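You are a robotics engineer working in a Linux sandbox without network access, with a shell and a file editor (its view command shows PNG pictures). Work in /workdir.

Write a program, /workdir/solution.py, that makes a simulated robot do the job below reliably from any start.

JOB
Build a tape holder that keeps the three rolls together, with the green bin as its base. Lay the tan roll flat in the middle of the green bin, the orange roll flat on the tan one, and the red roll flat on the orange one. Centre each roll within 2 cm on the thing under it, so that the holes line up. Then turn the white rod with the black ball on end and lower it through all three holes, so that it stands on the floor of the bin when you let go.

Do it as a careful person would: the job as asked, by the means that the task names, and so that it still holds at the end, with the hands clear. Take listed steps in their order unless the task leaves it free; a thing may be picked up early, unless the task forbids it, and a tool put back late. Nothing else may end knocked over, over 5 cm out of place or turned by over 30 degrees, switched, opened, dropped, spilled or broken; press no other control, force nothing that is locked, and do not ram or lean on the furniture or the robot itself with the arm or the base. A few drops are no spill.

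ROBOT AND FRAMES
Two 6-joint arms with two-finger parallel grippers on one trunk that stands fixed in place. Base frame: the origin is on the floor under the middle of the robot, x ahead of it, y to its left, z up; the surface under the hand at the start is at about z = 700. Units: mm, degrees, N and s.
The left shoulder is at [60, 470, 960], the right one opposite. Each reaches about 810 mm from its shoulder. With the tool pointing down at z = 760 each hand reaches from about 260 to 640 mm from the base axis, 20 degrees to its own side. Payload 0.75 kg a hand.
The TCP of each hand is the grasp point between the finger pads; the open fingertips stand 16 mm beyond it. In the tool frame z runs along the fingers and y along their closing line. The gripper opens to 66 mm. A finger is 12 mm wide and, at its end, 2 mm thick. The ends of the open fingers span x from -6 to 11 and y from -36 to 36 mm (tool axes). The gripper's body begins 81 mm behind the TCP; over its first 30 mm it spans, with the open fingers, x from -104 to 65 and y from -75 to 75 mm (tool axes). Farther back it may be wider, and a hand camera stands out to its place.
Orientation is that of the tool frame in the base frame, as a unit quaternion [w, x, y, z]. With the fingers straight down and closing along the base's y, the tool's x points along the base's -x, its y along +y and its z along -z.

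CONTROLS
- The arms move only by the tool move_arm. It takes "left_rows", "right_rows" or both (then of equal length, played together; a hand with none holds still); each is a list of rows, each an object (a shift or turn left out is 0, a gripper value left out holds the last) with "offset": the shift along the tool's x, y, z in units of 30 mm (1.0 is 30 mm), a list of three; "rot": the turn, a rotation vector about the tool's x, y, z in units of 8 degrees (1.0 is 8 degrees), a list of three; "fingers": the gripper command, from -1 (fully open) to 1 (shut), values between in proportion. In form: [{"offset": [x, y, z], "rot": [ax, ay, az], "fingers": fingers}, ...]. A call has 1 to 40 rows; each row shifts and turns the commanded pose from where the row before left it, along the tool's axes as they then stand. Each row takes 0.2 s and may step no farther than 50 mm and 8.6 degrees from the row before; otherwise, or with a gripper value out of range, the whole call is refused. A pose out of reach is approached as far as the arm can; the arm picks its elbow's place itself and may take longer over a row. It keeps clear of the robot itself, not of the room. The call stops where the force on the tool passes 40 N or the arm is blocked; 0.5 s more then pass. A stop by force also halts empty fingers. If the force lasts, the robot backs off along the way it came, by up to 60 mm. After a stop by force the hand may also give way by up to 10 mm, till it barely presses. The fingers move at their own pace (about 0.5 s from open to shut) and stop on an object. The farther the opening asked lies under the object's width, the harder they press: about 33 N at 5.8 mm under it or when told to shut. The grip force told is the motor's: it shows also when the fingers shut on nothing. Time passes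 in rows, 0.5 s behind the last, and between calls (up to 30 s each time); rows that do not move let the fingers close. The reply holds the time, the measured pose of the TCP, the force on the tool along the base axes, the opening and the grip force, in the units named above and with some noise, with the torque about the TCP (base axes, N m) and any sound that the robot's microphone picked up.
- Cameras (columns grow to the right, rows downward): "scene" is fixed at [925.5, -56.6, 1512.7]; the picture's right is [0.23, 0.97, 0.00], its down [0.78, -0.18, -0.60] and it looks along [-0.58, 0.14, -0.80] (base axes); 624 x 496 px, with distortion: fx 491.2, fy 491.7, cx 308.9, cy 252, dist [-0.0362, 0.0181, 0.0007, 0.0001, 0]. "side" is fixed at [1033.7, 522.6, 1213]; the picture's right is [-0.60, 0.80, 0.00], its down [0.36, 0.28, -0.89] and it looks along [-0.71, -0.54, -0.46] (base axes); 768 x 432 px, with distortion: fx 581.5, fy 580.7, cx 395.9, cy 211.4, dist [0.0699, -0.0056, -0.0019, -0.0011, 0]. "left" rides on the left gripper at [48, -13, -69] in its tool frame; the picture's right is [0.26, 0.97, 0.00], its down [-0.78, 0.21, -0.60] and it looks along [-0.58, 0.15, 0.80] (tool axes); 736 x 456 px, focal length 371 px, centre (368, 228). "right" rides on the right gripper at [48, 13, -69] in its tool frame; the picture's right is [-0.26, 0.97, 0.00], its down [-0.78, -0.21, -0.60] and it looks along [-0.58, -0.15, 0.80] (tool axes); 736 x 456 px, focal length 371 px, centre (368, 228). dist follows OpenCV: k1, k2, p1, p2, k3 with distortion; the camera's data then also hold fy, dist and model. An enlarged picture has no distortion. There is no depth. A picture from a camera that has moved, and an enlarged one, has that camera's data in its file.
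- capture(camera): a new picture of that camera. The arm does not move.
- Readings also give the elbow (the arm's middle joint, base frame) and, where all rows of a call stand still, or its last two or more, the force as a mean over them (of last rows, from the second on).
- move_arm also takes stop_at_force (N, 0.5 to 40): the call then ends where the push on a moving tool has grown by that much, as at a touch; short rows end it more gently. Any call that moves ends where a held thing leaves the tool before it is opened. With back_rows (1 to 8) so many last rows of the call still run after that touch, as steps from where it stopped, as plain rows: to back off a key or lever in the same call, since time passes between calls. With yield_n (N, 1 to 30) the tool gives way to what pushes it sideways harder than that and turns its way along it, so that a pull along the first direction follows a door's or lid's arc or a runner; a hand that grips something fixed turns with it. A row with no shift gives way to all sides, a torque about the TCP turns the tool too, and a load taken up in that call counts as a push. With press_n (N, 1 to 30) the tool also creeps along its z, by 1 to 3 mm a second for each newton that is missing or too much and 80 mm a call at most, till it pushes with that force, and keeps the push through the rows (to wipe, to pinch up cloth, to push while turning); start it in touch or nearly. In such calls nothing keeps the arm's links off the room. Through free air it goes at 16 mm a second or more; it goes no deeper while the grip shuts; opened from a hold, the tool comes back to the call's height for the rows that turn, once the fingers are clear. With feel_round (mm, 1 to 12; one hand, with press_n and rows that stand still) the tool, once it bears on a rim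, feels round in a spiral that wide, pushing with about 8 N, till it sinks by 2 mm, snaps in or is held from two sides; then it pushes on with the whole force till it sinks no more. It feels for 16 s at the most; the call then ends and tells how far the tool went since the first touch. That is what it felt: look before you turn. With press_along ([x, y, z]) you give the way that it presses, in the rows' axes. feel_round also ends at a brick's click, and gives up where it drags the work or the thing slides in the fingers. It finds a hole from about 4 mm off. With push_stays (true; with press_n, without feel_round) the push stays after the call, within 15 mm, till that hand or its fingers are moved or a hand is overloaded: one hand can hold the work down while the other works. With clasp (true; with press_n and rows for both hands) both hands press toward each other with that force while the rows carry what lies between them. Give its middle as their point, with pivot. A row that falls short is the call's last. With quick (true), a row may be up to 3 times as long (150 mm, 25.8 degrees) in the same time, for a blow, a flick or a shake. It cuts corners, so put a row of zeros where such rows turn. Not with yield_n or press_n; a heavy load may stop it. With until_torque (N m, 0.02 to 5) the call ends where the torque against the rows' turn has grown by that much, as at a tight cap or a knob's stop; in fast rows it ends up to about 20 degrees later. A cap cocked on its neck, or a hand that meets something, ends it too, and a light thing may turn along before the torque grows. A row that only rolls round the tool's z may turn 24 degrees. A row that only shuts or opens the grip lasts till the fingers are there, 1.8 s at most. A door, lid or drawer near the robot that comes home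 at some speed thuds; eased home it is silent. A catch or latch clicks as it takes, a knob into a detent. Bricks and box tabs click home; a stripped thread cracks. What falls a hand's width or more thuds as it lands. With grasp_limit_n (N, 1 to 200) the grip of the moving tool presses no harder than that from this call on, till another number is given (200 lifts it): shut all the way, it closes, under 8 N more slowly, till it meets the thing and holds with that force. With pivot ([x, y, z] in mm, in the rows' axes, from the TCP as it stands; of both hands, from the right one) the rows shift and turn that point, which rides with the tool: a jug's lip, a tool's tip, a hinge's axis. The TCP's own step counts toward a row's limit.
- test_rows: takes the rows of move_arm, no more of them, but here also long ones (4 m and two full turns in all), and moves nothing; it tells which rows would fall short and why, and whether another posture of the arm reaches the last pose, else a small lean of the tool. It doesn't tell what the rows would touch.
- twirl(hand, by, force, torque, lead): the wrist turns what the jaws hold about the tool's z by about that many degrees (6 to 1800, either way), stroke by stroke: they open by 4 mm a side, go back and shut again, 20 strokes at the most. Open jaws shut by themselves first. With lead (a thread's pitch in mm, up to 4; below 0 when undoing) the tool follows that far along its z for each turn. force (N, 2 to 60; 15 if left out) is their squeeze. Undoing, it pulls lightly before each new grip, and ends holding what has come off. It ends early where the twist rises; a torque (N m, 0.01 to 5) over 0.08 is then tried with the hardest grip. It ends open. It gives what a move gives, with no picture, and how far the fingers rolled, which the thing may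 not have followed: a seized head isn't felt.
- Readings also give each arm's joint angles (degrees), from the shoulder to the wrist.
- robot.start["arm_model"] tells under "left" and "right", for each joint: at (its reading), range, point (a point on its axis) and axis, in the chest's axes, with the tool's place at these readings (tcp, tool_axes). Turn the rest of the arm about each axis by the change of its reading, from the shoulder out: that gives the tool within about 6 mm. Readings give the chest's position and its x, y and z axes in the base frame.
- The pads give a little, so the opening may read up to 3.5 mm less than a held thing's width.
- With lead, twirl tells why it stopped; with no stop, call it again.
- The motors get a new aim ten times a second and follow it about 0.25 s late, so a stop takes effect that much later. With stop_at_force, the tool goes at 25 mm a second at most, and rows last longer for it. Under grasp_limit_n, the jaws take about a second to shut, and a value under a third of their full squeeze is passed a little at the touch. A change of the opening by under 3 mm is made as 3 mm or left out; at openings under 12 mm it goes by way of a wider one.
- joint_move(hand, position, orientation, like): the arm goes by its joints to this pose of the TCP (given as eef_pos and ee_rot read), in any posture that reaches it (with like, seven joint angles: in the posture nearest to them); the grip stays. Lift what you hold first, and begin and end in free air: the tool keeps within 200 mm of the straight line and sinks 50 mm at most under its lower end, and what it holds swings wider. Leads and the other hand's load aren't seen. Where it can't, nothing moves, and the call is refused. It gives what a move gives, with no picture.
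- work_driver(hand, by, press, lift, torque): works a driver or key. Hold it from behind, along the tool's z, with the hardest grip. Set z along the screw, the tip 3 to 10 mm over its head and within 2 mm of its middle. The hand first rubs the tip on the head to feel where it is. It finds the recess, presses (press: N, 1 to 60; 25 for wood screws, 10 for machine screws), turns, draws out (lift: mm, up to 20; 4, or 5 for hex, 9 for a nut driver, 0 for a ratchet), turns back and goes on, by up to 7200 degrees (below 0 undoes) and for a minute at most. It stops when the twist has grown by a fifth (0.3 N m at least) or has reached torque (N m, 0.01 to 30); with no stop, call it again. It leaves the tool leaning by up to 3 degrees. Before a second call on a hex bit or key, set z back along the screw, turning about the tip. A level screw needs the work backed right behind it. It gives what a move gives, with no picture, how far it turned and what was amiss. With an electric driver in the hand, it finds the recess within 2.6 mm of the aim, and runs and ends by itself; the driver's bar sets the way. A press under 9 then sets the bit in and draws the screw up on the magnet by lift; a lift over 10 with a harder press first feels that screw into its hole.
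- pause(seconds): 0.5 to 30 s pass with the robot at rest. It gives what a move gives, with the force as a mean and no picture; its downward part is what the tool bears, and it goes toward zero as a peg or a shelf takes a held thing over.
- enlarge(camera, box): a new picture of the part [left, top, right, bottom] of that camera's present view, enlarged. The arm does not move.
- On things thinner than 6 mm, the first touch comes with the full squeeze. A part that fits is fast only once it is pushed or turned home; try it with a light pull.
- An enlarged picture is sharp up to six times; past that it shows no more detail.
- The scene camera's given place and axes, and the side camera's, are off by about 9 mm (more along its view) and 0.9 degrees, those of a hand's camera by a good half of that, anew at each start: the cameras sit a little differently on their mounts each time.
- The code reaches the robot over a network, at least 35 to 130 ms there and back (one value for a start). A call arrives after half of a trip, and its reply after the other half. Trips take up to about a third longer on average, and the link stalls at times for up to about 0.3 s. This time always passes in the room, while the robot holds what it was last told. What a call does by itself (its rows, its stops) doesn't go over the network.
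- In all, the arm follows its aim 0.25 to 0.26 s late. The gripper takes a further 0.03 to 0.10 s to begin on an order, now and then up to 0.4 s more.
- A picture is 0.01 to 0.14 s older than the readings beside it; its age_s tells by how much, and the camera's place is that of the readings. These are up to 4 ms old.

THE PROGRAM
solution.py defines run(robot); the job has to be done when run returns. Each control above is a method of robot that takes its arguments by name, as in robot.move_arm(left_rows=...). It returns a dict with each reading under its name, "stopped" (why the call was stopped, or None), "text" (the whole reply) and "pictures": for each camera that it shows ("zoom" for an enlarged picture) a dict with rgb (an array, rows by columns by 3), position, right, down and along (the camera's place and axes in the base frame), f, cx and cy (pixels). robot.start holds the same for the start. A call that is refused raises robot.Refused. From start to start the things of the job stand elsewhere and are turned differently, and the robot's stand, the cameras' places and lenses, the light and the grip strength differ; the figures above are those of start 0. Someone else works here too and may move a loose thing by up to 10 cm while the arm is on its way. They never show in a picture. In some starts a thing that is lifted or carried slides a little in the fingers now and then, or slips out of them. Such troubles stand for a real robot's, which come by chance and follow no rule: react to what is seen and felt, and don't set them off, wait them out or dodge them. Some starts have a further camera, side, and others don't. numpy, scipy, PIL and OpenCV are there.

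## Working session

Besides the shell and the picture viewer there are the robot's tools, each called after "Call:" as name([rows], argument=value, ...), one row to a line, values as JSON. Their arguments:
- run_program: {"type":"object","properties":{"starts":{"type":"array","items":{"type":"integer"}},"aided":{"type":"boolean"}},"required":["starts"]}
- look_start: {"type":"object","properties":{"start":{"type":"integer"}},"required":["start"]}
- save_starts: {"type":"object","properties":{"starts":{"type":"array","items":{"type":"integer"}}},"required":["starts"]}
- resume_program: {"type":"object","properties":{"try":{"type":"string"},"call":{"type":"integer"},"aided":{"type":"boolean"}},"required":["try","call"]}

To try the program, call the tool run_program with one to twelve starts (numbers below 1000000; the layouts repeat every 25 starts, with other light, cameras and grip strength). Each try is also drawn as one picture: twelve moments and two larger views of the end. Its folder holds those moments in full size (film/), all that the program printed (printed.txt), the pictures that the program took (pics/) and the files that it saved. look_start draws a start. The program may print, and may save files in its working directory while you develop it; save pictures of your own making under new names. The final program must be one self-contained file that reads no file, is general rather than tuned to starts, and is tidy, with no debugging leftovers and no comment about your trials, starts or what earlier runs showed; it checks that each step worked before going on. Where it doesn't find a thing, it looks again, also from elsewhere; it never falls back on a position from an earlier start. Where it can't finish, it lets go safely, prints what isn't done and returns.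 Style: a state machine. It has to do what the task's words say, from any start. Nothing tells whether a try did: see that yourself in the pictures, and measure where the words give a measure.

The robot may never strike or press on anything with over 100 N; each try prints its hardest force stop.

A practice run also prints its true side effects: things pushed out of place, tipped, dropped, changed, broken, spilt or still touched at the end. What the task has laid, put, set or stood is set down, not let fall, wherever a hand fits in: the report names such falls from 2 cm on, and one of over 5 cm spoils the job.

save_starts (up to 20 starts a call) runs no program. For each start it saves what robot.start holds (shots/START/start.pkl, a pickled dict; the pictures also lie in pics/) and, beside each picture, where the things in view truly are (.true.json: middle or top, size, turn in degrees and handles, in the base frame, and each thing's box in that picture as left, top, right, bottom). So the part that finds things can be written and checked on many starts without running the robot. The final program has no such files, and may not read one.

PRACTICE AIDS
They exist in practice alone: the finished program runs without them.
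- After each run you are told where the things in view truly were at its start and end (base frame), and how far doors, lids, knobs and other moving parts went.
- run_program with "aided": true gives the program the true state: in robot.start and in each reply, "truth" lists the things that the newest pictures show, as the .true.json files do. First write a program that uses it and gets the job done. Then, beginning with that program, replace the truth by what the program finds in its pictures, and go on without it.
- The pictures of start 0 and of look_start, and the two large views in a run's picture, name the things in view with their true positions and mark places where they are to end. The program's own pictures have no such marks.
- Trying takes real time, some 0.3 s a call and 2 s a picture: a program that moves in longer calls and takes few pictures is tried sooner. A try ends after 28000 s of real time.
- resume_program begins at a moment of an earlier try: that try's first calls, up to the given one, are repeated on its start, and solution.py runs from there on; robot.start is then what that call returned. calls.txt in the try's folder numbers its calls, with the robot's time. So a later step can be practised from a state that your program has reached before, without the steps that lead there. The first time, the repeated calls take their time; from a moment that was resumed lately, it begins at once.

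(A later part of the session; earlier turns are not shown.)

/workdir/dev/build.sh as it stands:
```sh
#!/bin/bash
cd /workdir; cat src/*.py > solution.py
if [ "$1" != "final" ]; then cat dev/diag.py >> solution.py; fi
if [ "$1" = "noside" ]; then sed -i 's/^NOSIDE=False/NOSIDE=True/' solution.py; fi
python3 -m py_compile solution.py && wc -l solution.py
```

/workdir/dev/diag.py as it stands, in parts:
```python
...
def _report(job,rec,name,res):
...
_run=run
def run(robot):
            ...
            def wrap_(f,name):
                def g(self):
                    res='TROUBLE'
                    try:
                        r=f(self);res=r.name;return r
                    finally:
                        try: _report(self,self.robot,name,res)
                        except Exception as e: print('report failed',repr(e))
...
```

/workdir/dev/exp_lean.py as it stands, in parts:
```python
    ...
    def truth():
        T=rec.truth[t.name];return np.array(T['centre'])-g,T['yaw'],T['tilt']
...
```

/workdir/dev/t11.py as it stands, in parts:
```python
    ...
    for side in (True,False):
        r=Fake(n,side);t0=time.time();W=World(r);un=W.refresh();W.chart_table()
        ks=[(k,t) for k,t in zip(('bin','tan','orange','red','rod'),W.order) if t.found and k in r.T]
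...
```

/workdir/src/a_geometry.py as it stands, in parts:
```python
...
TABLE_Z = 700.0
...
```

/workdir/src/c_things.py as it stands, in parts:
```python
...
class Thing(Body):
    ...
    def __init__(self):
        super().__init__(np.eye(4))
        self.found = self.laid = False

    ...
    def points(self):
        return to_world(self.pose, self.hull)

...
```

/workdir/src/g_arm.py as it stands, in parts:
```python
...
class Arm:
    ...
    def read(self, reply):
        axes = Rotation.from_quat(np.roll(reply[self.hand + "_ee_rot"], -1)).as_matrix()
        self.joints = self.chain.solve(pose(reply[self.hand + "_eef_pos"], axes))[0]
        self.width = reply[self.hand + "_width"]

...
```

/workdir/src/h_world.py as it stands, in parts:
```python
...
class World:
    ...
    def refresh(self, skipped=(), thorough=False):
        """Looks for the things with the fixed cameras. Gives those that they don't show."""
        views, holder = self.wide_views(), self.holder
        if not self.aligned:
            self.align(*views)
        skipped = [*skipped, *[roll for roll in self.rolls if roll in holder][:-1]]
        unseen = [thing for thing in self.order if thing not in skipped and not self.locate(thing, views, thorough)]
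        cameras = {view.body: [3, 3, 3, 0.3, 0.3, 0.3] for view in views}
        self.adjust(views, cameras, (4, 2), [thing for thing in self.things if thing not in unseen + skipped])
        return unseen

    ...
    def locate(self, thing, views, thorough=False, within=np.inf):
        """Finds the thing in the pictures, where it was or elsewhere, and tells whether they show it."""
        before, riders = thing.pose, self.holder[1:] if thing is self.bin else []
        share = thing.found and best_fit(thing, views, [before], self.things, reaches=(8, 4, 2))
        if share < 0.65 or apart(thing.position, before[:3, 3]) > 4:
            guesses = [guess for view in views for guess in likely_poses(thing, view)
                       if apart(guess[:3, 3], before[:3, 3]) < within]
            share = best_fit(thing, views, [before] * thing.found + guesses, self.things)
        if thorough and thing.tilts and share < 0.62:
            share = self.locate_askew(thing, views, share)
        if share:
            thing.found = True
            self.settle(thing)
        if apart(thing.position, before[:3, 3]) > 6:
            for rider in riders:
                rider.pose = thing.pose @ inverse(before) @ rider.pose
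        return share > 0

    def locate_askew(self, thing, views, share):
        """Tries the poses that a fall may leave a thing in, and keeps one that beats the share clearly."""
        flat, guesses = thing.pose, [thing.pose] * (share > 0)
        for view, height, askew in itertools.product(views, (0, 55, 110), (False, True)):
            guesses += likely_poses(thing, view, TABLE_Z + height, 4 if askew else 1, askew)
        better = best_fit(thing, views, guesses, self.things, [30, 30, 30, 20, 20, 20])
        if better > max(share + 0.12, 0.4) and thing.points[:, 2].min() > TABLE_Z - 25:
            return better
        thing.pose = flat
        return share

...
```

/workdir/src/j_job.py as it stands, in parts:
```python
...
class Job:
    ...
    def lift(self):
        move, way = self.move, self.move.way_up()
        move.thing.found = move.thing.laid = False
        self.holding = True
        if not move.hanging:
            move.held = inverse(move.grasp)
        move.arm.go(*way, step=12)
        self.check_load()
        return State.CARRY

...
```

```bash
cd /workdir && sed -i 's/un=W.refresh();W.chart_table()/W.survey();un=[t for t in W.order if not t.found or t.tilt>0.1]/' dev/t11.py && timeout 550 python3 dev/t11.py | cut -c1-150; python3 dev/t12.py 4 7 12 15 19 23 | grep rod | cut -c1-170
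```

```text
0 True unseen [] shift [ 3.36 -4.79] 0.21 res [0.32 0.65 0.16 0.27 0.13] yaw [np.float64(-0.5), np.float64(-0.2)] 3.3s
0 False unseen [] shift [ 2.72 -4.94] 0.43 res [0.4  1.54 0.39 0.83 0.13] yaw [np.float64(-0.5), np.float64(-0.1)] 1.5s
1 True unseen [] shift [17.36 -2.76] -0.21 res [0.57 1.2  0.38 1.17 0.08] yaw [np.float64(0.1), np.float64(-0.5)] 3.1s
1 False unseen [] shift [17.22 -3.47] -1.03 res [0.39 4.58 0.88 7.95 4.6 ] yaw [np.float64(0.3), np.float64(-0.3)] 1.5s
2 True unseen [] shift [-6.26  4.49] 0.46 res [0.27 0.37 0.13 0.18 0.21] yaw [np.float64(0.4), np.float64(-0.2)] 3.1s
2 False unseen [] shift [-5.35  5.53] 0.01 res [0.46 1.04 0.28 0.04 0.97] yaw [np.float64(0.6), np.float64(-0.1)] 4.5s
3 True unseen [] shift [-37.91  -2.47] -0.53 res [0.3  0.75 0.61 0.87 1.25] yaw [np.float64(0.2), np.float64(0.1)] 3.2s
3 False unseen ['orange roll'] shift [-32.84   5.33] 1.12 res [22.62  1.35 40.37 17.75  5.69] yaw [np.float64(-1.9), np.float64(-2.1)] 5.3s
4 True unseen [] shift [  6.98 -15.44] -0.10 res [0.31 0.35 0.1  0.32 0.32] yaw [np.float64(0.7), np.float64(-0.3)] 11.8s
4 False unseen [] shift [  6.35 -16.92] 0.11 res [0.68 0.43 0.62 0.98 1.63] yaw [np.float64(0.8), np.float64(-0.3)] 1.6s
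5 True unseen [] shift [-2.19 -3.57] 0.14 res [0.62 0.32 0.18 0.36 0.37] yaw [np.float64(0.5), np.float64(-0.2)] 3.0s
5 False unseen [] shift [-2.15 -2.89] 0.49 res [0.51 0.47 0.36 0.25 0.23] yaw [np.float64(0.5), np.float64(-0.2)] 1.5s
6 True unseen [] shift [-13.33  -6.39] 0.28 res [0.45 0.47 0.33 0.59 0.83] yaw [np.float64(0.1), np.float64(0.3)] 2.9s
6 False unseen [] shift [-14.19  -5.  ] 0.20 res [0.47 0.2  0.33 0.51 0.8 ] yaw [np.float64(0.0), np.float64(0.3)] 1.6s
7 True unseen [] shift [-12.01 -11.89] 0.48 res [0.05 0.34 0.68 0.8  1.19] yaw [np.float64(0.4), np.float64(0.6)] 3.2s
7 False unseen [] shift [-11.21 -11.46] 0.87 res [0.16 0.36 0.34 0.35 0.4 ] yaw [np.float64(0.5), np.float64(0.4)] 1.6s
8 True unseen [] shift [ 21.35 -12.56] 0.01 res [0.47 0.09 0.43 0.62 1.2 ] yaw [np.float64(0.1), np.float64(0.4)] 3.1s
8 False unseen ['tan roll'] shift [ 27.45 -21.89] -2.41 res [ 8.11 32.1   4.66 10.21 15.09] yaw [np.float64(2.2), np.float64(2.5)] 4.7s
9 True unseen [] shift [  3.13 -14.91] -0.41 res [0.3  0.91 0.45 0.49 0.52] yaw [np.float64(0.1), np.float64(-0.2)] 3.0s
9 False unseen [] shift [  1.81 -14.26] -0.14 res [0.83 2.47 1.35 1.34 2.19] yaw [np.float64(0.0), np.float64(-0.3)] 1.5s
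10 True unseen [] shift [-8.7  -5.68] 0.16 res [0.22 0.15 0.61 0.03 0.25] yaw [np.float64(-0.3), np.float64(-0.1)] 2.8s
10 False unseen [] shift [-8.79 -5.27] 0.08 res [0.22 0.45 0.56 0.28 0.52] yaw [np.float64(-0.2), np.float64(-0.0)] 1.4s
11 True unseen [] shift [  9.82 -36.9 ] 0.23 res [0.28 1.89 1.72 0.82 0.62] yaw [np.float64(-0.4), np.float64(-0.2)] 3.2s
11 False unseen [] shift [  9.64 -36.73] 0.39 res [1.25 3.91 4.04 3.09 3.24] yaw [np.float64(-0.4), np.float64(0.2)] 5.3s
12 True unseen [] shift [-12.41 -28.74] -0.01 res [0.29 0.38 0.44 0.4  0.61] yaw [np.float64(-0.1), np.float64(-0.1)] 2.9s
12 False unseen [] shift [-13.22 -30.14] -0.33 res [2.68 4.09 4.45 1.01 3.05] yaw [np.float64(0.1), np.float64(-0.1)] 1.5s
13 True unseen [] shift [ 21.04 -17.92] 0.09 res [0.49 0.69 0.4  0.24 0.88] yaw [np.float64(0.0), np.float64(0.0)] 2.8s
13 False unseen [] shift [ 21.65 -18.21] 0.35 res [0.55 0.88 0.65 0.39 1.13] yaw [np.float64(-0.0), np.float64(0.1)] 1.6s
14 True unseen [] shift [-21.13  10.19] -0.03 res [0.42 0.46 0.38 0.42 0.57] yaw [np.float64(-0.0), np.float64(-0.1)] 2.9s
14 False unseen [] shift [-21.46   8.72] 0.19 res [0.85 1.03 0.42 1.11 1.77] yaw [np.float64(-0.3), np.float64(-0.2)] 1.5s
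15 True unseen [] shift [ 4.63 -5.13] -0.12 res [0.19 0.44 0.41 0.04 0.43] yaw [np.float64(0.1), np.float64(0.1)] 2.8s
15 False unseen [] shift [ 4.23 -3.55] -0.28 res [0.35 0.46 0.7  0.45 0.44] yaw [np.float64(0.0), np.float64(0.2)] 1.8s
16 True unseen [] shift [-9.46 18.27] 0.14 res [0.56 0.49 0.59 0.14 0.89] yaw [np.float64(-0.2), np.float64(0.2)] 3.1s
16 False unseen [] shift [-10.2   18.69] 0.58 res [0.71 2.25 0.69 0.57 2.68] yaw [np.float64(-0.4), np.float64(0.2)] 1.3s
17 True unseen [] shift [11.73 -2.22] 0.14 res [0.53 1.14 0.25 0.68 0.3 ] yaw [np.float64(0.4), np.float64(-0.0)] 3.0s
17 False unseen [] shift [10.95 -2.42] 0.80 res [0.67 0.92 0.7  0.55 0.79] yaw [np.float64(0.4), np.float64(0.1)] 1.4s
18 True unseen [] shift [ 7.69 11.18] -0.30 res [0.52 0.45 0.42 1.01 0.99] yaw [np.float64(0.1), np.float64(0.2)] 3.6s
18 False unseen [] shift [ 7.23 10.84] -0.15 res [0.77 0.4  0.89 1.62 2.47] yaw [np.float64(0.2), np.float64(-0.1)] 1.7s
19 True unseen [] shift [-1.46  9.21] -0.09 res [0.53 0.46 0.21 0.44 0.55] yaw [np.float64(-0.1), np.float64(0.4)] 3.7s
19 False unseen [] shift [-2.01 10.98] -0.14 res [0.69 0.63 0.54 0.42 1.37] yaw [np.float64(-0.3), np.float64(-0.3)] 4.9s
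20 True unseen [] shift [-11.41  -6.57] -0.05 res [0.56 0.16 0.31 0.25 0.25] yaw [np.float64(0.0), np.float64(0.0)] 3.5s
20 False unseen [] shift [-9.9  -6.04] 0.05 res [0.65 0.45 0.34 0.39 0.57] yaw [np.float64(-0.5), np.float64(-0.1)] 1.5s
21 True unseen [] shift [-15.96  -4.7 ] 0.18 res [0.05 0.53 0.51 0.25 0.31] yaw [np.float64(0.0), np.float64(0.0)] 3.1s
21 False unseen [] shift [-16.37  -5.55] 0.46 res [0.59 0.78 0.64 0.39 1.03] yaw [np.float64(-0.0), np.float64(0.2)] 4.5s
22 True unseen [] shift [-7.15  8.42] -0.53 res [0.77 1.79 0.61 1.02 0.44] yaw [np.float64(-0.2), np.float64(0.4)] 3.4s
22 False unseen [] shift [-7.05  8.34] -0.68 res [0.66 2.8  1.75 1.79 0.64] yaw [np.float64(-0.1), np.float64(0.5)] 1.4s
23 True unseen [] shift [  1.64 -19.1 ] -0.38 res [0.16 0.63 0.3  0.18 0.31] yaw [np.float64(0.2), np.float64(-0.0)] 3.6s
23 False unseen [] shift [  2.15 -18.43] -0.52 res [0.74 0.6  0.19 1.39 0.67] yaw [np.float64(0.1), np.float64(-0.4)] 1.6s
24 True unseen [] shift [-12.95 -13.62] 0.05 res [0.15 0.18 0.59 0.7  1.55] yaw [np.float64(0.0), np.float64(-0.1)] 2.7s
24 False unseen [] shift [-12.21 -14.53] 0.40 res [0.7  0.69 0.66 0.81 1.32] yaw [np.float64(0.0), np.float64(-0.1)] 1.6s
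25 True unseen [] shift [-5.05 12.9 ] -0.47 res [0.45 0.5  0.75 0.18 0.37] yaw [np.float64(-0.6), np.float64(-0.1)] 2.6s
25 False unseen [] shift [-5.24 13.11] -0.77 res [0.54 0.63 0.72 0.7  0.12] yaw [np.float64(-0.3), np.float64(-0.1)] 1.6s
26 True unseen [] shift [7.38 1.94] 0.29 res [0.18 0.75 0.21 0.39 0.45] yaw [np.float64(-0.2), np.float64(-0.5)] 3.7s
26 False unseen ['orange roll'] shift [14.17 -1.52] 2.60 res [17.06 16.53 34.22 15.67  3.08] yaw [np.float64(-2.7), np.float64(-2.8)] 4.9s
27 True unseen [] shift [-3.48 -0.36] 0.40 res [0.26 0.54 0.64 0.64 1.15] yaw [np.float64(0.5), np.float64(-0.1)] 3.1s
27 False unseen [] shift [-3.31 -1.39] 0.61 res [0.48 0.79 0.32 0.75 1.31] yaw [np.float64(0.5), np.float64(-0.1)] 1.5s
28 True unseen [] shift [ 7.5  -2.43] -0.52 res [0.11 0.8  0.67 0.86 1.08] yaw [np.float64(0.2), np.float64(0.2)] 2.6s
28 False unseen [] shift [ 7.78 -3.52] -0.54 res [0.26 0.91 0.98 1.33 1.74] yaw [np.float64(0.3), np.float64(0.2)] 5.0s
29 True unseen [] shift [-8.81  1.7 ] -0.09 res [0.19 0.12 0.12 0.14 0.03] yaw [np.float64(-0.5), np.float64(-0.1)] 3.1s
29 False unseen ['tan roll', 'rod'] shift [12.93 -9.17] -7.33 res [21.94 37.74  3.47 23.11 53.19] yaw [np.float64(6.8), np.float64(-39.1)] 8.2s
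30 True unseen [] shift [ -7.99 -11.25] -0.04 res [0.3  1.35 1.19 1.65 1.52] yaw [np.float64(0.7), np.float64(-0.4)] 3.3s
30 False unseen [] shift [ -6.72 -10.69] -0.07 res [0.45 3.12 2.75 3.54 3.51] yaw [np.float64(0.8), np.float64(-0.3)] 8.2s
31 True unseen [] shift [-11.82  -3.56] 0.11 res [0.37 0.13 0.06 0.17 0.41] yaw [np.float64(-0.2), np.float64(0.7)] 3.4s
31 False unseen [] shift [-11.44  -2.04] 0.19 res [0.71 0.07 0.23 0.85 0.73] yaw [np.float64(-0.0), np.float64(0.5)] 1.4s
32 True unseen [] shift [ 10.94 -11.73] -0.09 res [0.52 0.46 0.07 0.15 0.15] yaw [np.float64(0.1), np.float64(0.6)] 3.3s
32 False unseen [] shift [ 11.44 -10.77] -0.18 res [0.36 0.56 0.1  0.3  0.4 ] yaw [np.float64(0.1), np.float64(0.3)] 1.4s
4 rod left 136 pick r549 spin-117 lean8,-0 ease70 -> r627 spin151 lean0,56 ease36 q[-69.  39.  83.  76.  32.  82.] 0.2s
7 rod left 134 pick r598 spin-111 lean8,20 ease42 -> r608 spin152 lean-0,48 ease34 q[-66.  35.  85.  58.  31. 100.] 0.2s
12 rod left 146 pick r547 spin-22 lean0,0 ease48 -> r602 spin152 lean-0,48 ease34 q[-67.  35.  86.  59.  31.  98.] 0.2s
15 rod left 146 pick r437 spin1 lean-0,-0 ease54 -> r604 spin-150 lean0,48 ease38 q[-36.  35.  85. -59.  33. -97.] 0.2s
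19 rod RELAY left 0 pick r674 spin131 lean-24,19 ease9 -> r517 spin-54 lean0,20 ease35 q[-37.  62.  56. -15.  77. -43.] [436. 120.] 8.2s
19 rod left 147 pick r470 spin117 lean0,0 ease64 -> r601 spin150 lean-0,48 ease37 q[-68.  35.  86.  59.  33.  97.] 8.3s
23 rod left 131 pick r558 spin11 lean0,-10 ease64 -> r645 spin155 lean0,56 ease29 q[-63.  41.  79.  74.  28.  88.] 0.4s
```

```bash
cd /workdir && cat > dev/sub.py <<'E'
def sub(p,*pairs):
    p='/workdir/'+p;s=open(p).read()
    for a,b in pairs:
        assert s.count(a)==1,(p,a,s.count(a))
        s=s.replace(a,b)
    open(p,'w').write(s)
E
cd dev && python3 - <<'E'
from sub import sub
sub('src/c_things.py',("self.found = self.laid = False","self.found = self.handled = self.laid = False"))
sub('src/h_world.py',
('''        unseen = [thing for thing in self.order if thing not in skipped and not self.locate(thing, views, thorough)]
''','''        unseen = [thing for thing in self.order
                  if thing not in skipped and not self.locate(thing, views, thorough and thing.handled)]
'''),
("share < 0.62:","share < 0.72:"),
('''        if better > max(share + 0.12, 0.4) and thing.points[:, 2].min() > TABLE_Z - 25:
            return better
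''','''        lowest = thing.points[:, 2].min() - TABLE_Z
        if better > max(share + 0.12, 0.45) and lowest > -25 and (thing.tilt > 8 or lowest > 25 or not share):
            return better
'''))
sub('src/j_job.py',('''        move.thing.found = move.thing.laid = False
        self.holding = True
''','''        move.thing.found = move.thing.laid = False
        move.thing.handled = self.holding = True
'''))
E
cd ..; dev/build.sh
```

```text
1831 solution.py
```

Call:
run_program(starts=[0,4,8,5], aided=true)

```text
start 0: the program ran to its end; ended at 25 s after 14 calls; force stops 0; side effects: pk tape is still touched; picture: runs/012_start0/film.png
truly, at the start (base frame, mm): tape roll middle [399.0, 306.0, 724.0], turned 146.0 degrees; first green parts bin top [425.0, 69.0, 706.0], turned 160.0 degrees; marking tape roll middle [349.0, -123.0, 725.0], turned 112.0 degrees; warning tape roll middle [617.0, -86.0, 724.0], turned 74.0 degrees; downrod middle [574.0, 274.0, 721.0], turned -132.0 degrees; parts bin middle [425.0, 69.0, 730.0], turned 160.0 degrees
truly, at the end (base frame, mm): tape roll middle [400.0, 305.0, 724.0], turned 148.0 degrees; first green parts bin top [425.0, 69.0, 706.0], turned 160.0 degrees; marking tape roll middle [349.0, -123.0, 725.0], turned 112.0 degrees; warning tape roll middle [617.0, -86.0, 724.0], turned 74.0 degrees; downrod middle [574.0, 274.0, 721.0], turned -132.0 degrees; parts bin middle [425.0, 69.0, 730.0], turned 160.0 degrees
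report failed AttributeError("'Job' object has no attribute 'robot'")
report failed AttributeError("'Job' object has no attribute 'robot'")
report failed AttributeError("'Job' object has no attribute 'robot'")
report failed AttributeError("'Job' object has no attribute 'robot'")
Traceback (most recent call last):
  File "solution.py", line 1827, in run
    try: _run(rec)
         ~~~~^^^^^
  File "solution.py", line 1748, in run
    Job(robot).run()
    ~~~~~~~~~~~~~~^^
  File "solution.py", line 1518, in run
    state = getattr(self, state.name.lower())()
  File "solution.py", line 1813, in g
    r=f(self);res=r.name;return r
  File "solution.py", line 1592, in grasp
    self.close()
    ~~~~~~~~~~^^
  File "solution.py", line 1824, in close
    m=self.move;T=self.robot.truth.get(m.thing.name)
                  ^^^^^^^^^^
AttributeError: 'Job' object has no attribute 'robot'
Traceback (most recent call last):
  File "solution.py", line 1827, in run
    try: _run(rec)
         ~~~~^^^^^
  File "solution.py", line 1748, in run
    Job(robot).run()
    ~~~~~~~~~~~~~~^^
  File "solution.py", line 1518, in run
    state = getattr(self, state.name.lower())()
  File "solution.py", line 1813, in g
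    r=f(self);res=r.name;return r
  File "solution.py", line 1592, in grasp
    self.close()
    ~~~~~~~~~~^^
  File "solution.py", line 1824, in close
    m=self.move;T=self.robot.truth.get(m.thing.name)
                  ^^^^^^^^^^
AttributeError: 'Job' object has no attribute 'robot'

cpu 6 s

start 4: the program ran to its end; ended at 34 s after 14 calls; force stops 0; side effects: pk tape is still touched; picture: runs/012_start4/film.png
truly, at the start (base frame, mm): tape roll middle [384.0, 119.0, 724.0], turned 151.0 degrees; first green parts bin top [385.0, -70.0, 706.0], turned -154.0 degrees; marking tape roll middle [362.0, -262.0, 725.0], turned 94.0 degrees; warning tape roll middle [551.0, -300.0, 724.0], turned -125.0 degrees; downrod middle [546.0, 131.0, 721.0], turned 90.0 degrees; parts bin middle [385.0, -70.0, 730.0], turned -154.0 degrees; tape measure middle [750.0, -294.0, 733.0], turned -90.0 degrees
truly, at the end (base frame, mm): tape roll middle [387.0, 118.0, 724.0], turned 151.0 degrees; first green parts bin top [385.0, -70.0, 706.0], turned -154.0 degrees; marking tape roll middle [362.0, -262.0, 725.0], turned 94.0 degrees; warning tape roll middle [551.0, -300.0, 724.0], turned -125.0 degrees; downrod middle [546.0, 131.0, 721.0], turned 90.0 degrees; parts bin middle [385.0, -70.0, 730.0], turned -154.0 degrees
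report failed AttributeError("'Job' object has no attribute 'robot'")
report failed AttributeError("'Job' object has no attribute 'robot'")
report failed AttributeError("'Job' object has no attribute 'robot'")
report failed AttributeError("'Job' object has no attribute 'robot'")
Traceback (most recent call last):
  File "solution.py", line 1827, in run
    try: _run(rec)
         ~~~~^^^^^
  File "solution.py", line 1748, in run
    Job(robot).run()
    ~~~~~~~~~~~~~~^^
  File "solution.py", line 1518, in run
    state = getattr(self, state.name.lower())()
  File "solution.py", line 1813, in g
    r=f(self);res=r.name;return r
  File "solution.py", line 1592, in grasp
    self.close()
    ~~~~~~~~~~^^
  File "solution.py", line 1824, in close
    m=self.move;T=self.robot.truth.get(m.thing.name)
                  ^^^^^^^^^^
AttributeError: 'Job' object has no attribute 'robot'
Traceback (most recent call last):
  File "solution.py", line 1827, in run
    try: _run(rec)
         ~~~~^^^^^
  File "solution.py", line 1748, in run
    Job(robot).run()
    ~~~~~~~~~~~~~~^^
  File "solution.py", line 1518, in run
    state = getattr(self, state.name.lower())()
  File "solution.py", line 1813, in g
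    r=f(self);res=r.name;return r
  File "solution.py", line 1592, in grasp
    self.close()
    ~~~~~~~~~~^^
  File "solution.py", line 1824, in close
    m=self.move;T=self.robot.truth.get(m.thing.name)
                  ^^^^^^^^^^
AttributeError: 'Job' object has no attribute 'robot'

cpu 7 s

start 8: the program ran to its end; ended at 33 s after 15 calls; force stops 0; side effects: pk tape is still touched; picture: runs/012_start8/film.png
truly, at the start (base frame, mm): tape roll middle [435.0, 275.0, 724.0], turned 42.0 degrees; first green parts bin top [430.0, 61.0, 706.0], turned -90.0 degrees; marking tape roll middle [437.0, -198.0, 725.0], turned 26.0 degrees; warning tape roll middle [581.0, -180.0, 724.0], turned -2.0 degrees; downrod middle [572.0, 146.0, 721.0], turned -105.0 degrees; parts bin middle [430.0, 61.0, 730.0], turned -90.0 degrees
truly, at the end (base frame, mm): tape roll middle [437.0, 270.0, 724.0], turned 49.0 degrees; first green parts bin top [430.0, 61.0, 706.0], turned -90.0 degrees; marking tape roll middle [437.0, -198.0, 725.0], turned 26.0 degrees; warning tape roll middle [581.0, -180.0, 724.0], turned -2.0 degrees; downrod middle [572.0, 146.0, 721.0], turned -105.0 degrees; parts bin middle [430.0, 61.0, 730.0], turned -90.0 degrees
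report failed AttributeError("'Job' object has no attribute 'robot'")
report failed AttributeError("'Job' object has no attribute 'robot'")
report failed AttributeError("'Job' object has no attribute 'robot'")
report failed AttributeError("'Job' object has no attribute 'robot'")
Traceback (most recent call last):
  File "solution.py", line 1827, in run
    try: _run(rec)
         ~~~~^^^^^
  File "solution.py", line 1748, in run
    Job(robot).run()
    ~~~~~~~~~~~~~~^^
  File "solution.py", line 1518, in run
    state = getattr(self, state.name.lower())()
  File "solution.py", line 1813, in g
    r=f(self);res=r.name;return r
  File "solution.py", line 1592, in grasp
    self.close()
    ~~~~~~~~~~^^
  File "solution.py", line 1824, in close
    m=self.move;T=self.robot.truth.get(m.thing.name)
                  ^^^^^^^^^^
AttributeError: 'Job' object has no attribute 'robot'
Traceback (most recent call last):
  File "solution.py", line 1827, in run
    try: _run(rec)
         ~~~~^^^^^
  File "solution.py", line 1748, in run
    Job(robot).run()
    ~~~~~~~~~~~~~~^^
  File "solution.py", line 1518, in run
    state = getattr(self, state.name.lower())()
  File "solution.py", line 1813, in g
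    r=f(self);res=r.name;return r
  File "solution.py", line 1592, in grasp
    self.close()
    ~~~~~~~~~~^^
  File "solution.py", line 1824, in close
    m=self.move;T=self.robot.truth.get(m.thing.name)
                  ^^^^^^^^^^
AttributeError: 'Job' object has no attribute 'robot'

cpu 7 s

start 5: the program ran to its end; ended at 27 s after 13 calls; force stops 0; side effects: pk tape is still touched; picture: runs/012_start5/film.png
truly, at the start (base frame, mm): tape roll middle [324.0, 312.0, 724.0], turned 49.0 degrees; first green parts bin top [475.0, 81.0, 706.0], turned -172.0 degrees; marking tape roll middle [376.0, -215.0, 725.0], turned 157.0 degrees; warning tape roll middle [562.0, -197.0, 724.0], turned 96.0 degrees; downrod middle [470.0, 298.0, 721.0], turned -74.0 degrees; parts bin middle [475.0, 81.0, 730.0], turned -172.0 degrees
truly, at the end (base frame, mm): tape roll middle [325.0, 308.0, 725.0], turned 53.0 degrees; first green parts bin top [475.0, 81.0, 706.0], turned -172.0 degrees; marking tape roll middle [376.0, -215.0, 725.0], turned 157.0 degrees; warning tape roll middle [562.0, -197.0, 724.0], turned 96.0 degrees; downrod middle [470.0, 298.0, 721.0], turned -74.0 degrees; parts bin middle [475.0, 81.0, 730.0], turned -172.0 degrees
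report failed AttributeError("'Job' object has no attribute 'robot'")
report failed AttributeError("'Job' object has no attribute 'robot'")
report failed AttributeError("'Job' object has no attribute 'robot'")
report failed AttributeError("'Job' object has no attribute 'robot'")
Traceback (most recent call last):
  File "solution.py", line 1827, in run
    try: _run(rec)
         ~~~~^^^^^
  File "solution.py", line 1748, in run
    Job(robot).run()
    ~~~~~~~~~~~~~~^^
  File "solution.py", line 1518, in run
    state = getattr(self, state.name.lower())()
  File "solution.py", line 1813, in g
    r=f(self);res=r.name;return r
  File "solution.py", line 1592, in grasp
    self.close()
    ~~~~~~~~~~^^
  File "solution.py", line 1824, in close
    m=self.move;T=self.robot.truth.get(m.thing.name)
                  ^^^^^^^^^^
AttributeError: 'Job' object has no attribute 'robot'
Traceback (most recent call last):
  File "solution.py", line 1827, in run
    try: _run(rec)
         ~~~~^^^^^
  File "solution.py", line 1748, in run
    Job(robot).run()
    ~~~~~~~~~~~~~~^^
  File "solution.py", line 1518, in run
    state = getattr(self, state.name.lower())()
  File "solution.py", line 1813, in g
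    r=f(self);res=r.name;return r
  File "solution.py", line 1592, in grasp
    self.close()
    ~~~~~~~~~~^^
  File "solution.py", line 1824, in close
    m=self.move;T=self.robot.truth.get(m.thing.name)
                  ^^^^^^^^^^
AttributeError: 'Job' object has no attribute 'robot'

cpu 6 s
```

```bash
cd /workdir/dev && python3 - <<'E'
from sub import sub
sub('dev/diag.py',("_report(self,self.robot,name,res)","_report(self,self.world.robot,name,res)"),
("T=self.robot.truth.get","T=self.world.robot.truth.get"),
('''    try: _run(rec)
    except Exception: traceback.print_exc();print(traceback.format_exc())
    finally:
        print('cpu %.0f s'%(time.process_time()-t0))
        if getattr(robot,'replay',None) is not True: pickle.dump(rec.log,open('log.pkl','wb'))''',
'''    if getattr(robot,'replay',None) is True: return _run(rec)
    import io
    buf=io.StringIO()
    try:
        with contextlib.redirect_stdout(buf): _run(rec)
    except Exception: buf.write('CRASH '+traceback.format_exc()[-700:])
    finally:
        open('diag.txt','w').write(buf.getvalue())
        print('\\n'.join(l[:150] for l in buf.getvalue().split('CRASH')[0].split('\\n') if l and l[0] not in '[ ' or 'SOUND' in l)[-900:],*buf.getvalue().split('CRASH')[1:])
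        print('cpu %.0f s'%(time.process_time()-t0),'side' in rec.start['pictures'])
        pickle.dump(rec.log,open('log.pkl','wb'))'''))
E
cd ..; dev/build.sh; rm -rf runs/012*
```

```text
1837 solution.py
```

Call:
run_program(starts=[0,4,8,5], aided=true)

```text
start 0: the program ran to its end; ended at 466 s after 346 calls; force stops 0; side effects: none; picture: runs/013_start0/film.png
truly, at the start (base frame, mm): tape roll middle [399.0, 306.0, 724.0], turned 146.0 degrees; first green parts bin top [425.0, 69.0, 706.0], turned 160.0 degrees; marking tape roll middle [349.0, -123.0, 725.0], turned 112.0 degrees; warning tape roll middle [617.0, -86.0, 724.0], turned 74.0 degrees; downrod middle [574.0, 274.0, 721.0], turned -132.0 degrees; parts bin middle [425.0, 69.0, 730.0], turned 160.0 degrees
truly, at the end (base frame, mm): tape roll middle [457.0, 80.0, 730.0], turned 118.0 degrees; marking tape roll middle [458.0, 80.0, 779.0], turned 123.0 degrees; warning tape roll middle [455.0, 80.0, 828.0], turned 102.0 degrees; downrod middle [456.0, -50.0, 800.0], turned -7.0 degrees
9090909 is not a number from -1 to 1
Trouble in WITHDRAW: -1.109090909090909 is not a number from -1 to 1
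Trouble in WITHDRAW: -1.109090909090909 is not a number from -1 to 1
Trouble in APPROACH: the left hand's camera doesn't show the rod where it was
Trouble in WITHDRAW: -1.109090909090909 is not a number from -1 to 1
Trouble in WITHDRAW: -1.109090909090909 is not a number from -1 to 1
Trouble in WITHDRAW: -1.109090909090909 is not a number from -1 to 1
Trouble in APPROACH: the left hand's camera doesn't show the rod where it was
Trouble in WITHDRAW: -1.109090909090909 is not a number from -1 to 1
Trouble in WITHDRAW: -1.109090909090909 is not a number from -1 to 1
Trouble in WITHDRAW: -1.109090909090909 is not a number from -1 to 1
Trouble in CARRY: the left arm has no clear way to where it is to go
Trouble in CARRY: the left arm has no clear way to where it is to go
Not in place: rod
cpu 107 s True

start 4: the program ran to its end; ended at 272 s after 217 calls; force stops 0; side effects: none; picture: runs/013_start4/film.png
truly, at the start (base frame, mm): tape roll middle [384.0, 119.0, 724.0], turned 151.0 degrees; first green parts bin top [385.0, -70.0, 706.0], turned -154.0 degrees; marking tape roll middle [362.0, -262.0, 725.0], turned 94.0 degrees; warning tape roll middle [551.0, -300.0, 724.0], turned -125.0 degrees; downrod middle [546.0, 131.0, 721.0], turned 90.0 degrees; parts bin middle [385.0, -70.0, 730.0], turned -154.0 degrees; tape measure middle [750.0, -294.0, 733.0], turned -90.0 degrees
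truly, at the end (base frame, mm): tape roll middle [383.0, -64.0, 730.0], turned 172.0 degrees; marking tape roll middle [384.0, -66.0, 779.0], turned 100.0 degrees; warning tape roll middle [384.0, -65.0, 828.0], turned -84.0 degrees; downrod middle [382.0, -64.0, 806.0], turned 177.0 degrees
Trouble in CARRY: the left arm has no clear way to where it is to go
Trouble in CARRY: the left arm has no clear way to where it is to go
Trouble in CARRY: the left arm has no clear way to where it is to go
The tape holder is built.
cpu 49 s True

start 8: the program ran to its end; ended at 773 s after 391 calls; force stops 1, the hardest at 40 N; side effects: none; picture: runs/013_start8/film.png
truly, at the start (base frame, mm): tape roll middle [435.0, 275.0, 724.0], turned 42.0 degrees; first green parts bin top [430.0, 61.0, 706.0], turned -90.0 degrees; marking tape roll middle [437.0, -198.0, 725.0], turned 26.0 degrees; warning tape roll middle [581.0, -180.0, 724.0], turned -2.0 degrees; downrod middle [572.0, 146.0, 721.0], turned -105.0 degrees; parts bin middle [430.0, 61.0, 730.0], turned -90.0 degrees
truly, at the end (base frame, mm): tape roll middle [448.0, 60.0, 730.0], turned 127.0 degrees; marking tape roll middle [444.0, 60.0, 779.0], turned 93.0 degrees; warning tape roll middle [447.0, 60.0, 828.0], turned 67.0 degrees; downrod middle [572.0, 146.0, 721.0], turned -105.0 degrees
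how the rod where it was
Trouble in APPROACH: the left hand's camera doesn't show the rod where it was
Trouble in APPROACH: the left hand's camera doesn't show the rod where it was
Trouble in APPROACH: the left hand's camera doesn't show the rod where it was
Trouble in APPROACH: the left hand's camera doesn't show the rod where it was
Trouble in APPROACH: the left hand's camera doesn't show the rod where it was
Trouble in APPROACH: the left hand's camera doesn't show the rod where it was
Trouble in APPROACH: the left hand's camera doesn't show the rod where it was
Trouble in APPROACH: the left hand's camera doesn't show the rod where it was
Trouble in APPROACH: the left hand's camera doesn't show the rod where it was
Trouble in APPROACH: the left hand's camera doesn't show the rod where it was
Trouble in APPROACH: the left hand's camera doesn't show the rod where it was
Not in place: rod
cpu 187 s True

start 5: the program ran to its end; ended at 865 s after 277 calls; force stops 1, the hardest at 40 N; side effects: cup tape doesn't lie flat; picture: runs/013_start5/film.png
truly, at the start (base frame, mm): tape roll middle [324.0, 312.0, 724.0], turned 49.0 degrees; first green parts bin top [475.0, 81.0, 706.0], turned -172.0 degrees; marking tape roll middle [376.0, -215.0, 725.0], turned 157.0 degrees; warning tape roll middle [562.0, -197.0, 724.0], turned 96.0 degrees; downrod middle [470.0, 298.0, 721.0], turned -74.0 degrees; parts bin middle [475.0, 81.0, 730.0], turned -172.0 degrees
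truly, at the end (base frame, mm): tape roll middle [475.0, 86.0, 730.0], turned 118.0 degrees; first green parts bin top [475.0, 85.0, 706.0], turned -170.0 degrees; marking tape roll middle [476.0, 83.0, 779.0], turned 118.0 degrees; warning tape roll middle [578.0, 16.0, 752.0], turned -152.0 degrees; downrod middle [470.0, 298.0, 721.0], turned -74.0 degrees
n PLAN: no hand can get at the red roll
Trouble in PLAN: no hand can get at the red roll
Trouble in PLAN: no hand can get at the red roll
Trouble in PLAN: no hand can get at the red roll
Trouble in PLAN: no hand can get at the red roll
Trouble in PLAN: no hand can get at the red roll
Trouble in PLAN: no hand can get at the red roll
Trouble in PLAN: no hand can get at the red roll
Trouble in PLAN: no hand can get at the red roll
Trouble in PLAN: no hand can get at the red roll
Trouble in PLAN: no hand can get at the red roll
Trouble in PLAN: no hand can get at the red roll
Trouble in PLAN: no hand can get at the red roll
Trouble in PLAN: no hand can get at the red roll
Trouble in PLAN: no hand can get at the red roll
Trouble in PLAN: no hand can get at the red roll
Trouble in PLAN: no hand can get at the red roll
Trouble in PLAN: no hand can get at the red roll
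Not in place: red roll, rod
cpu 3323 s True
```

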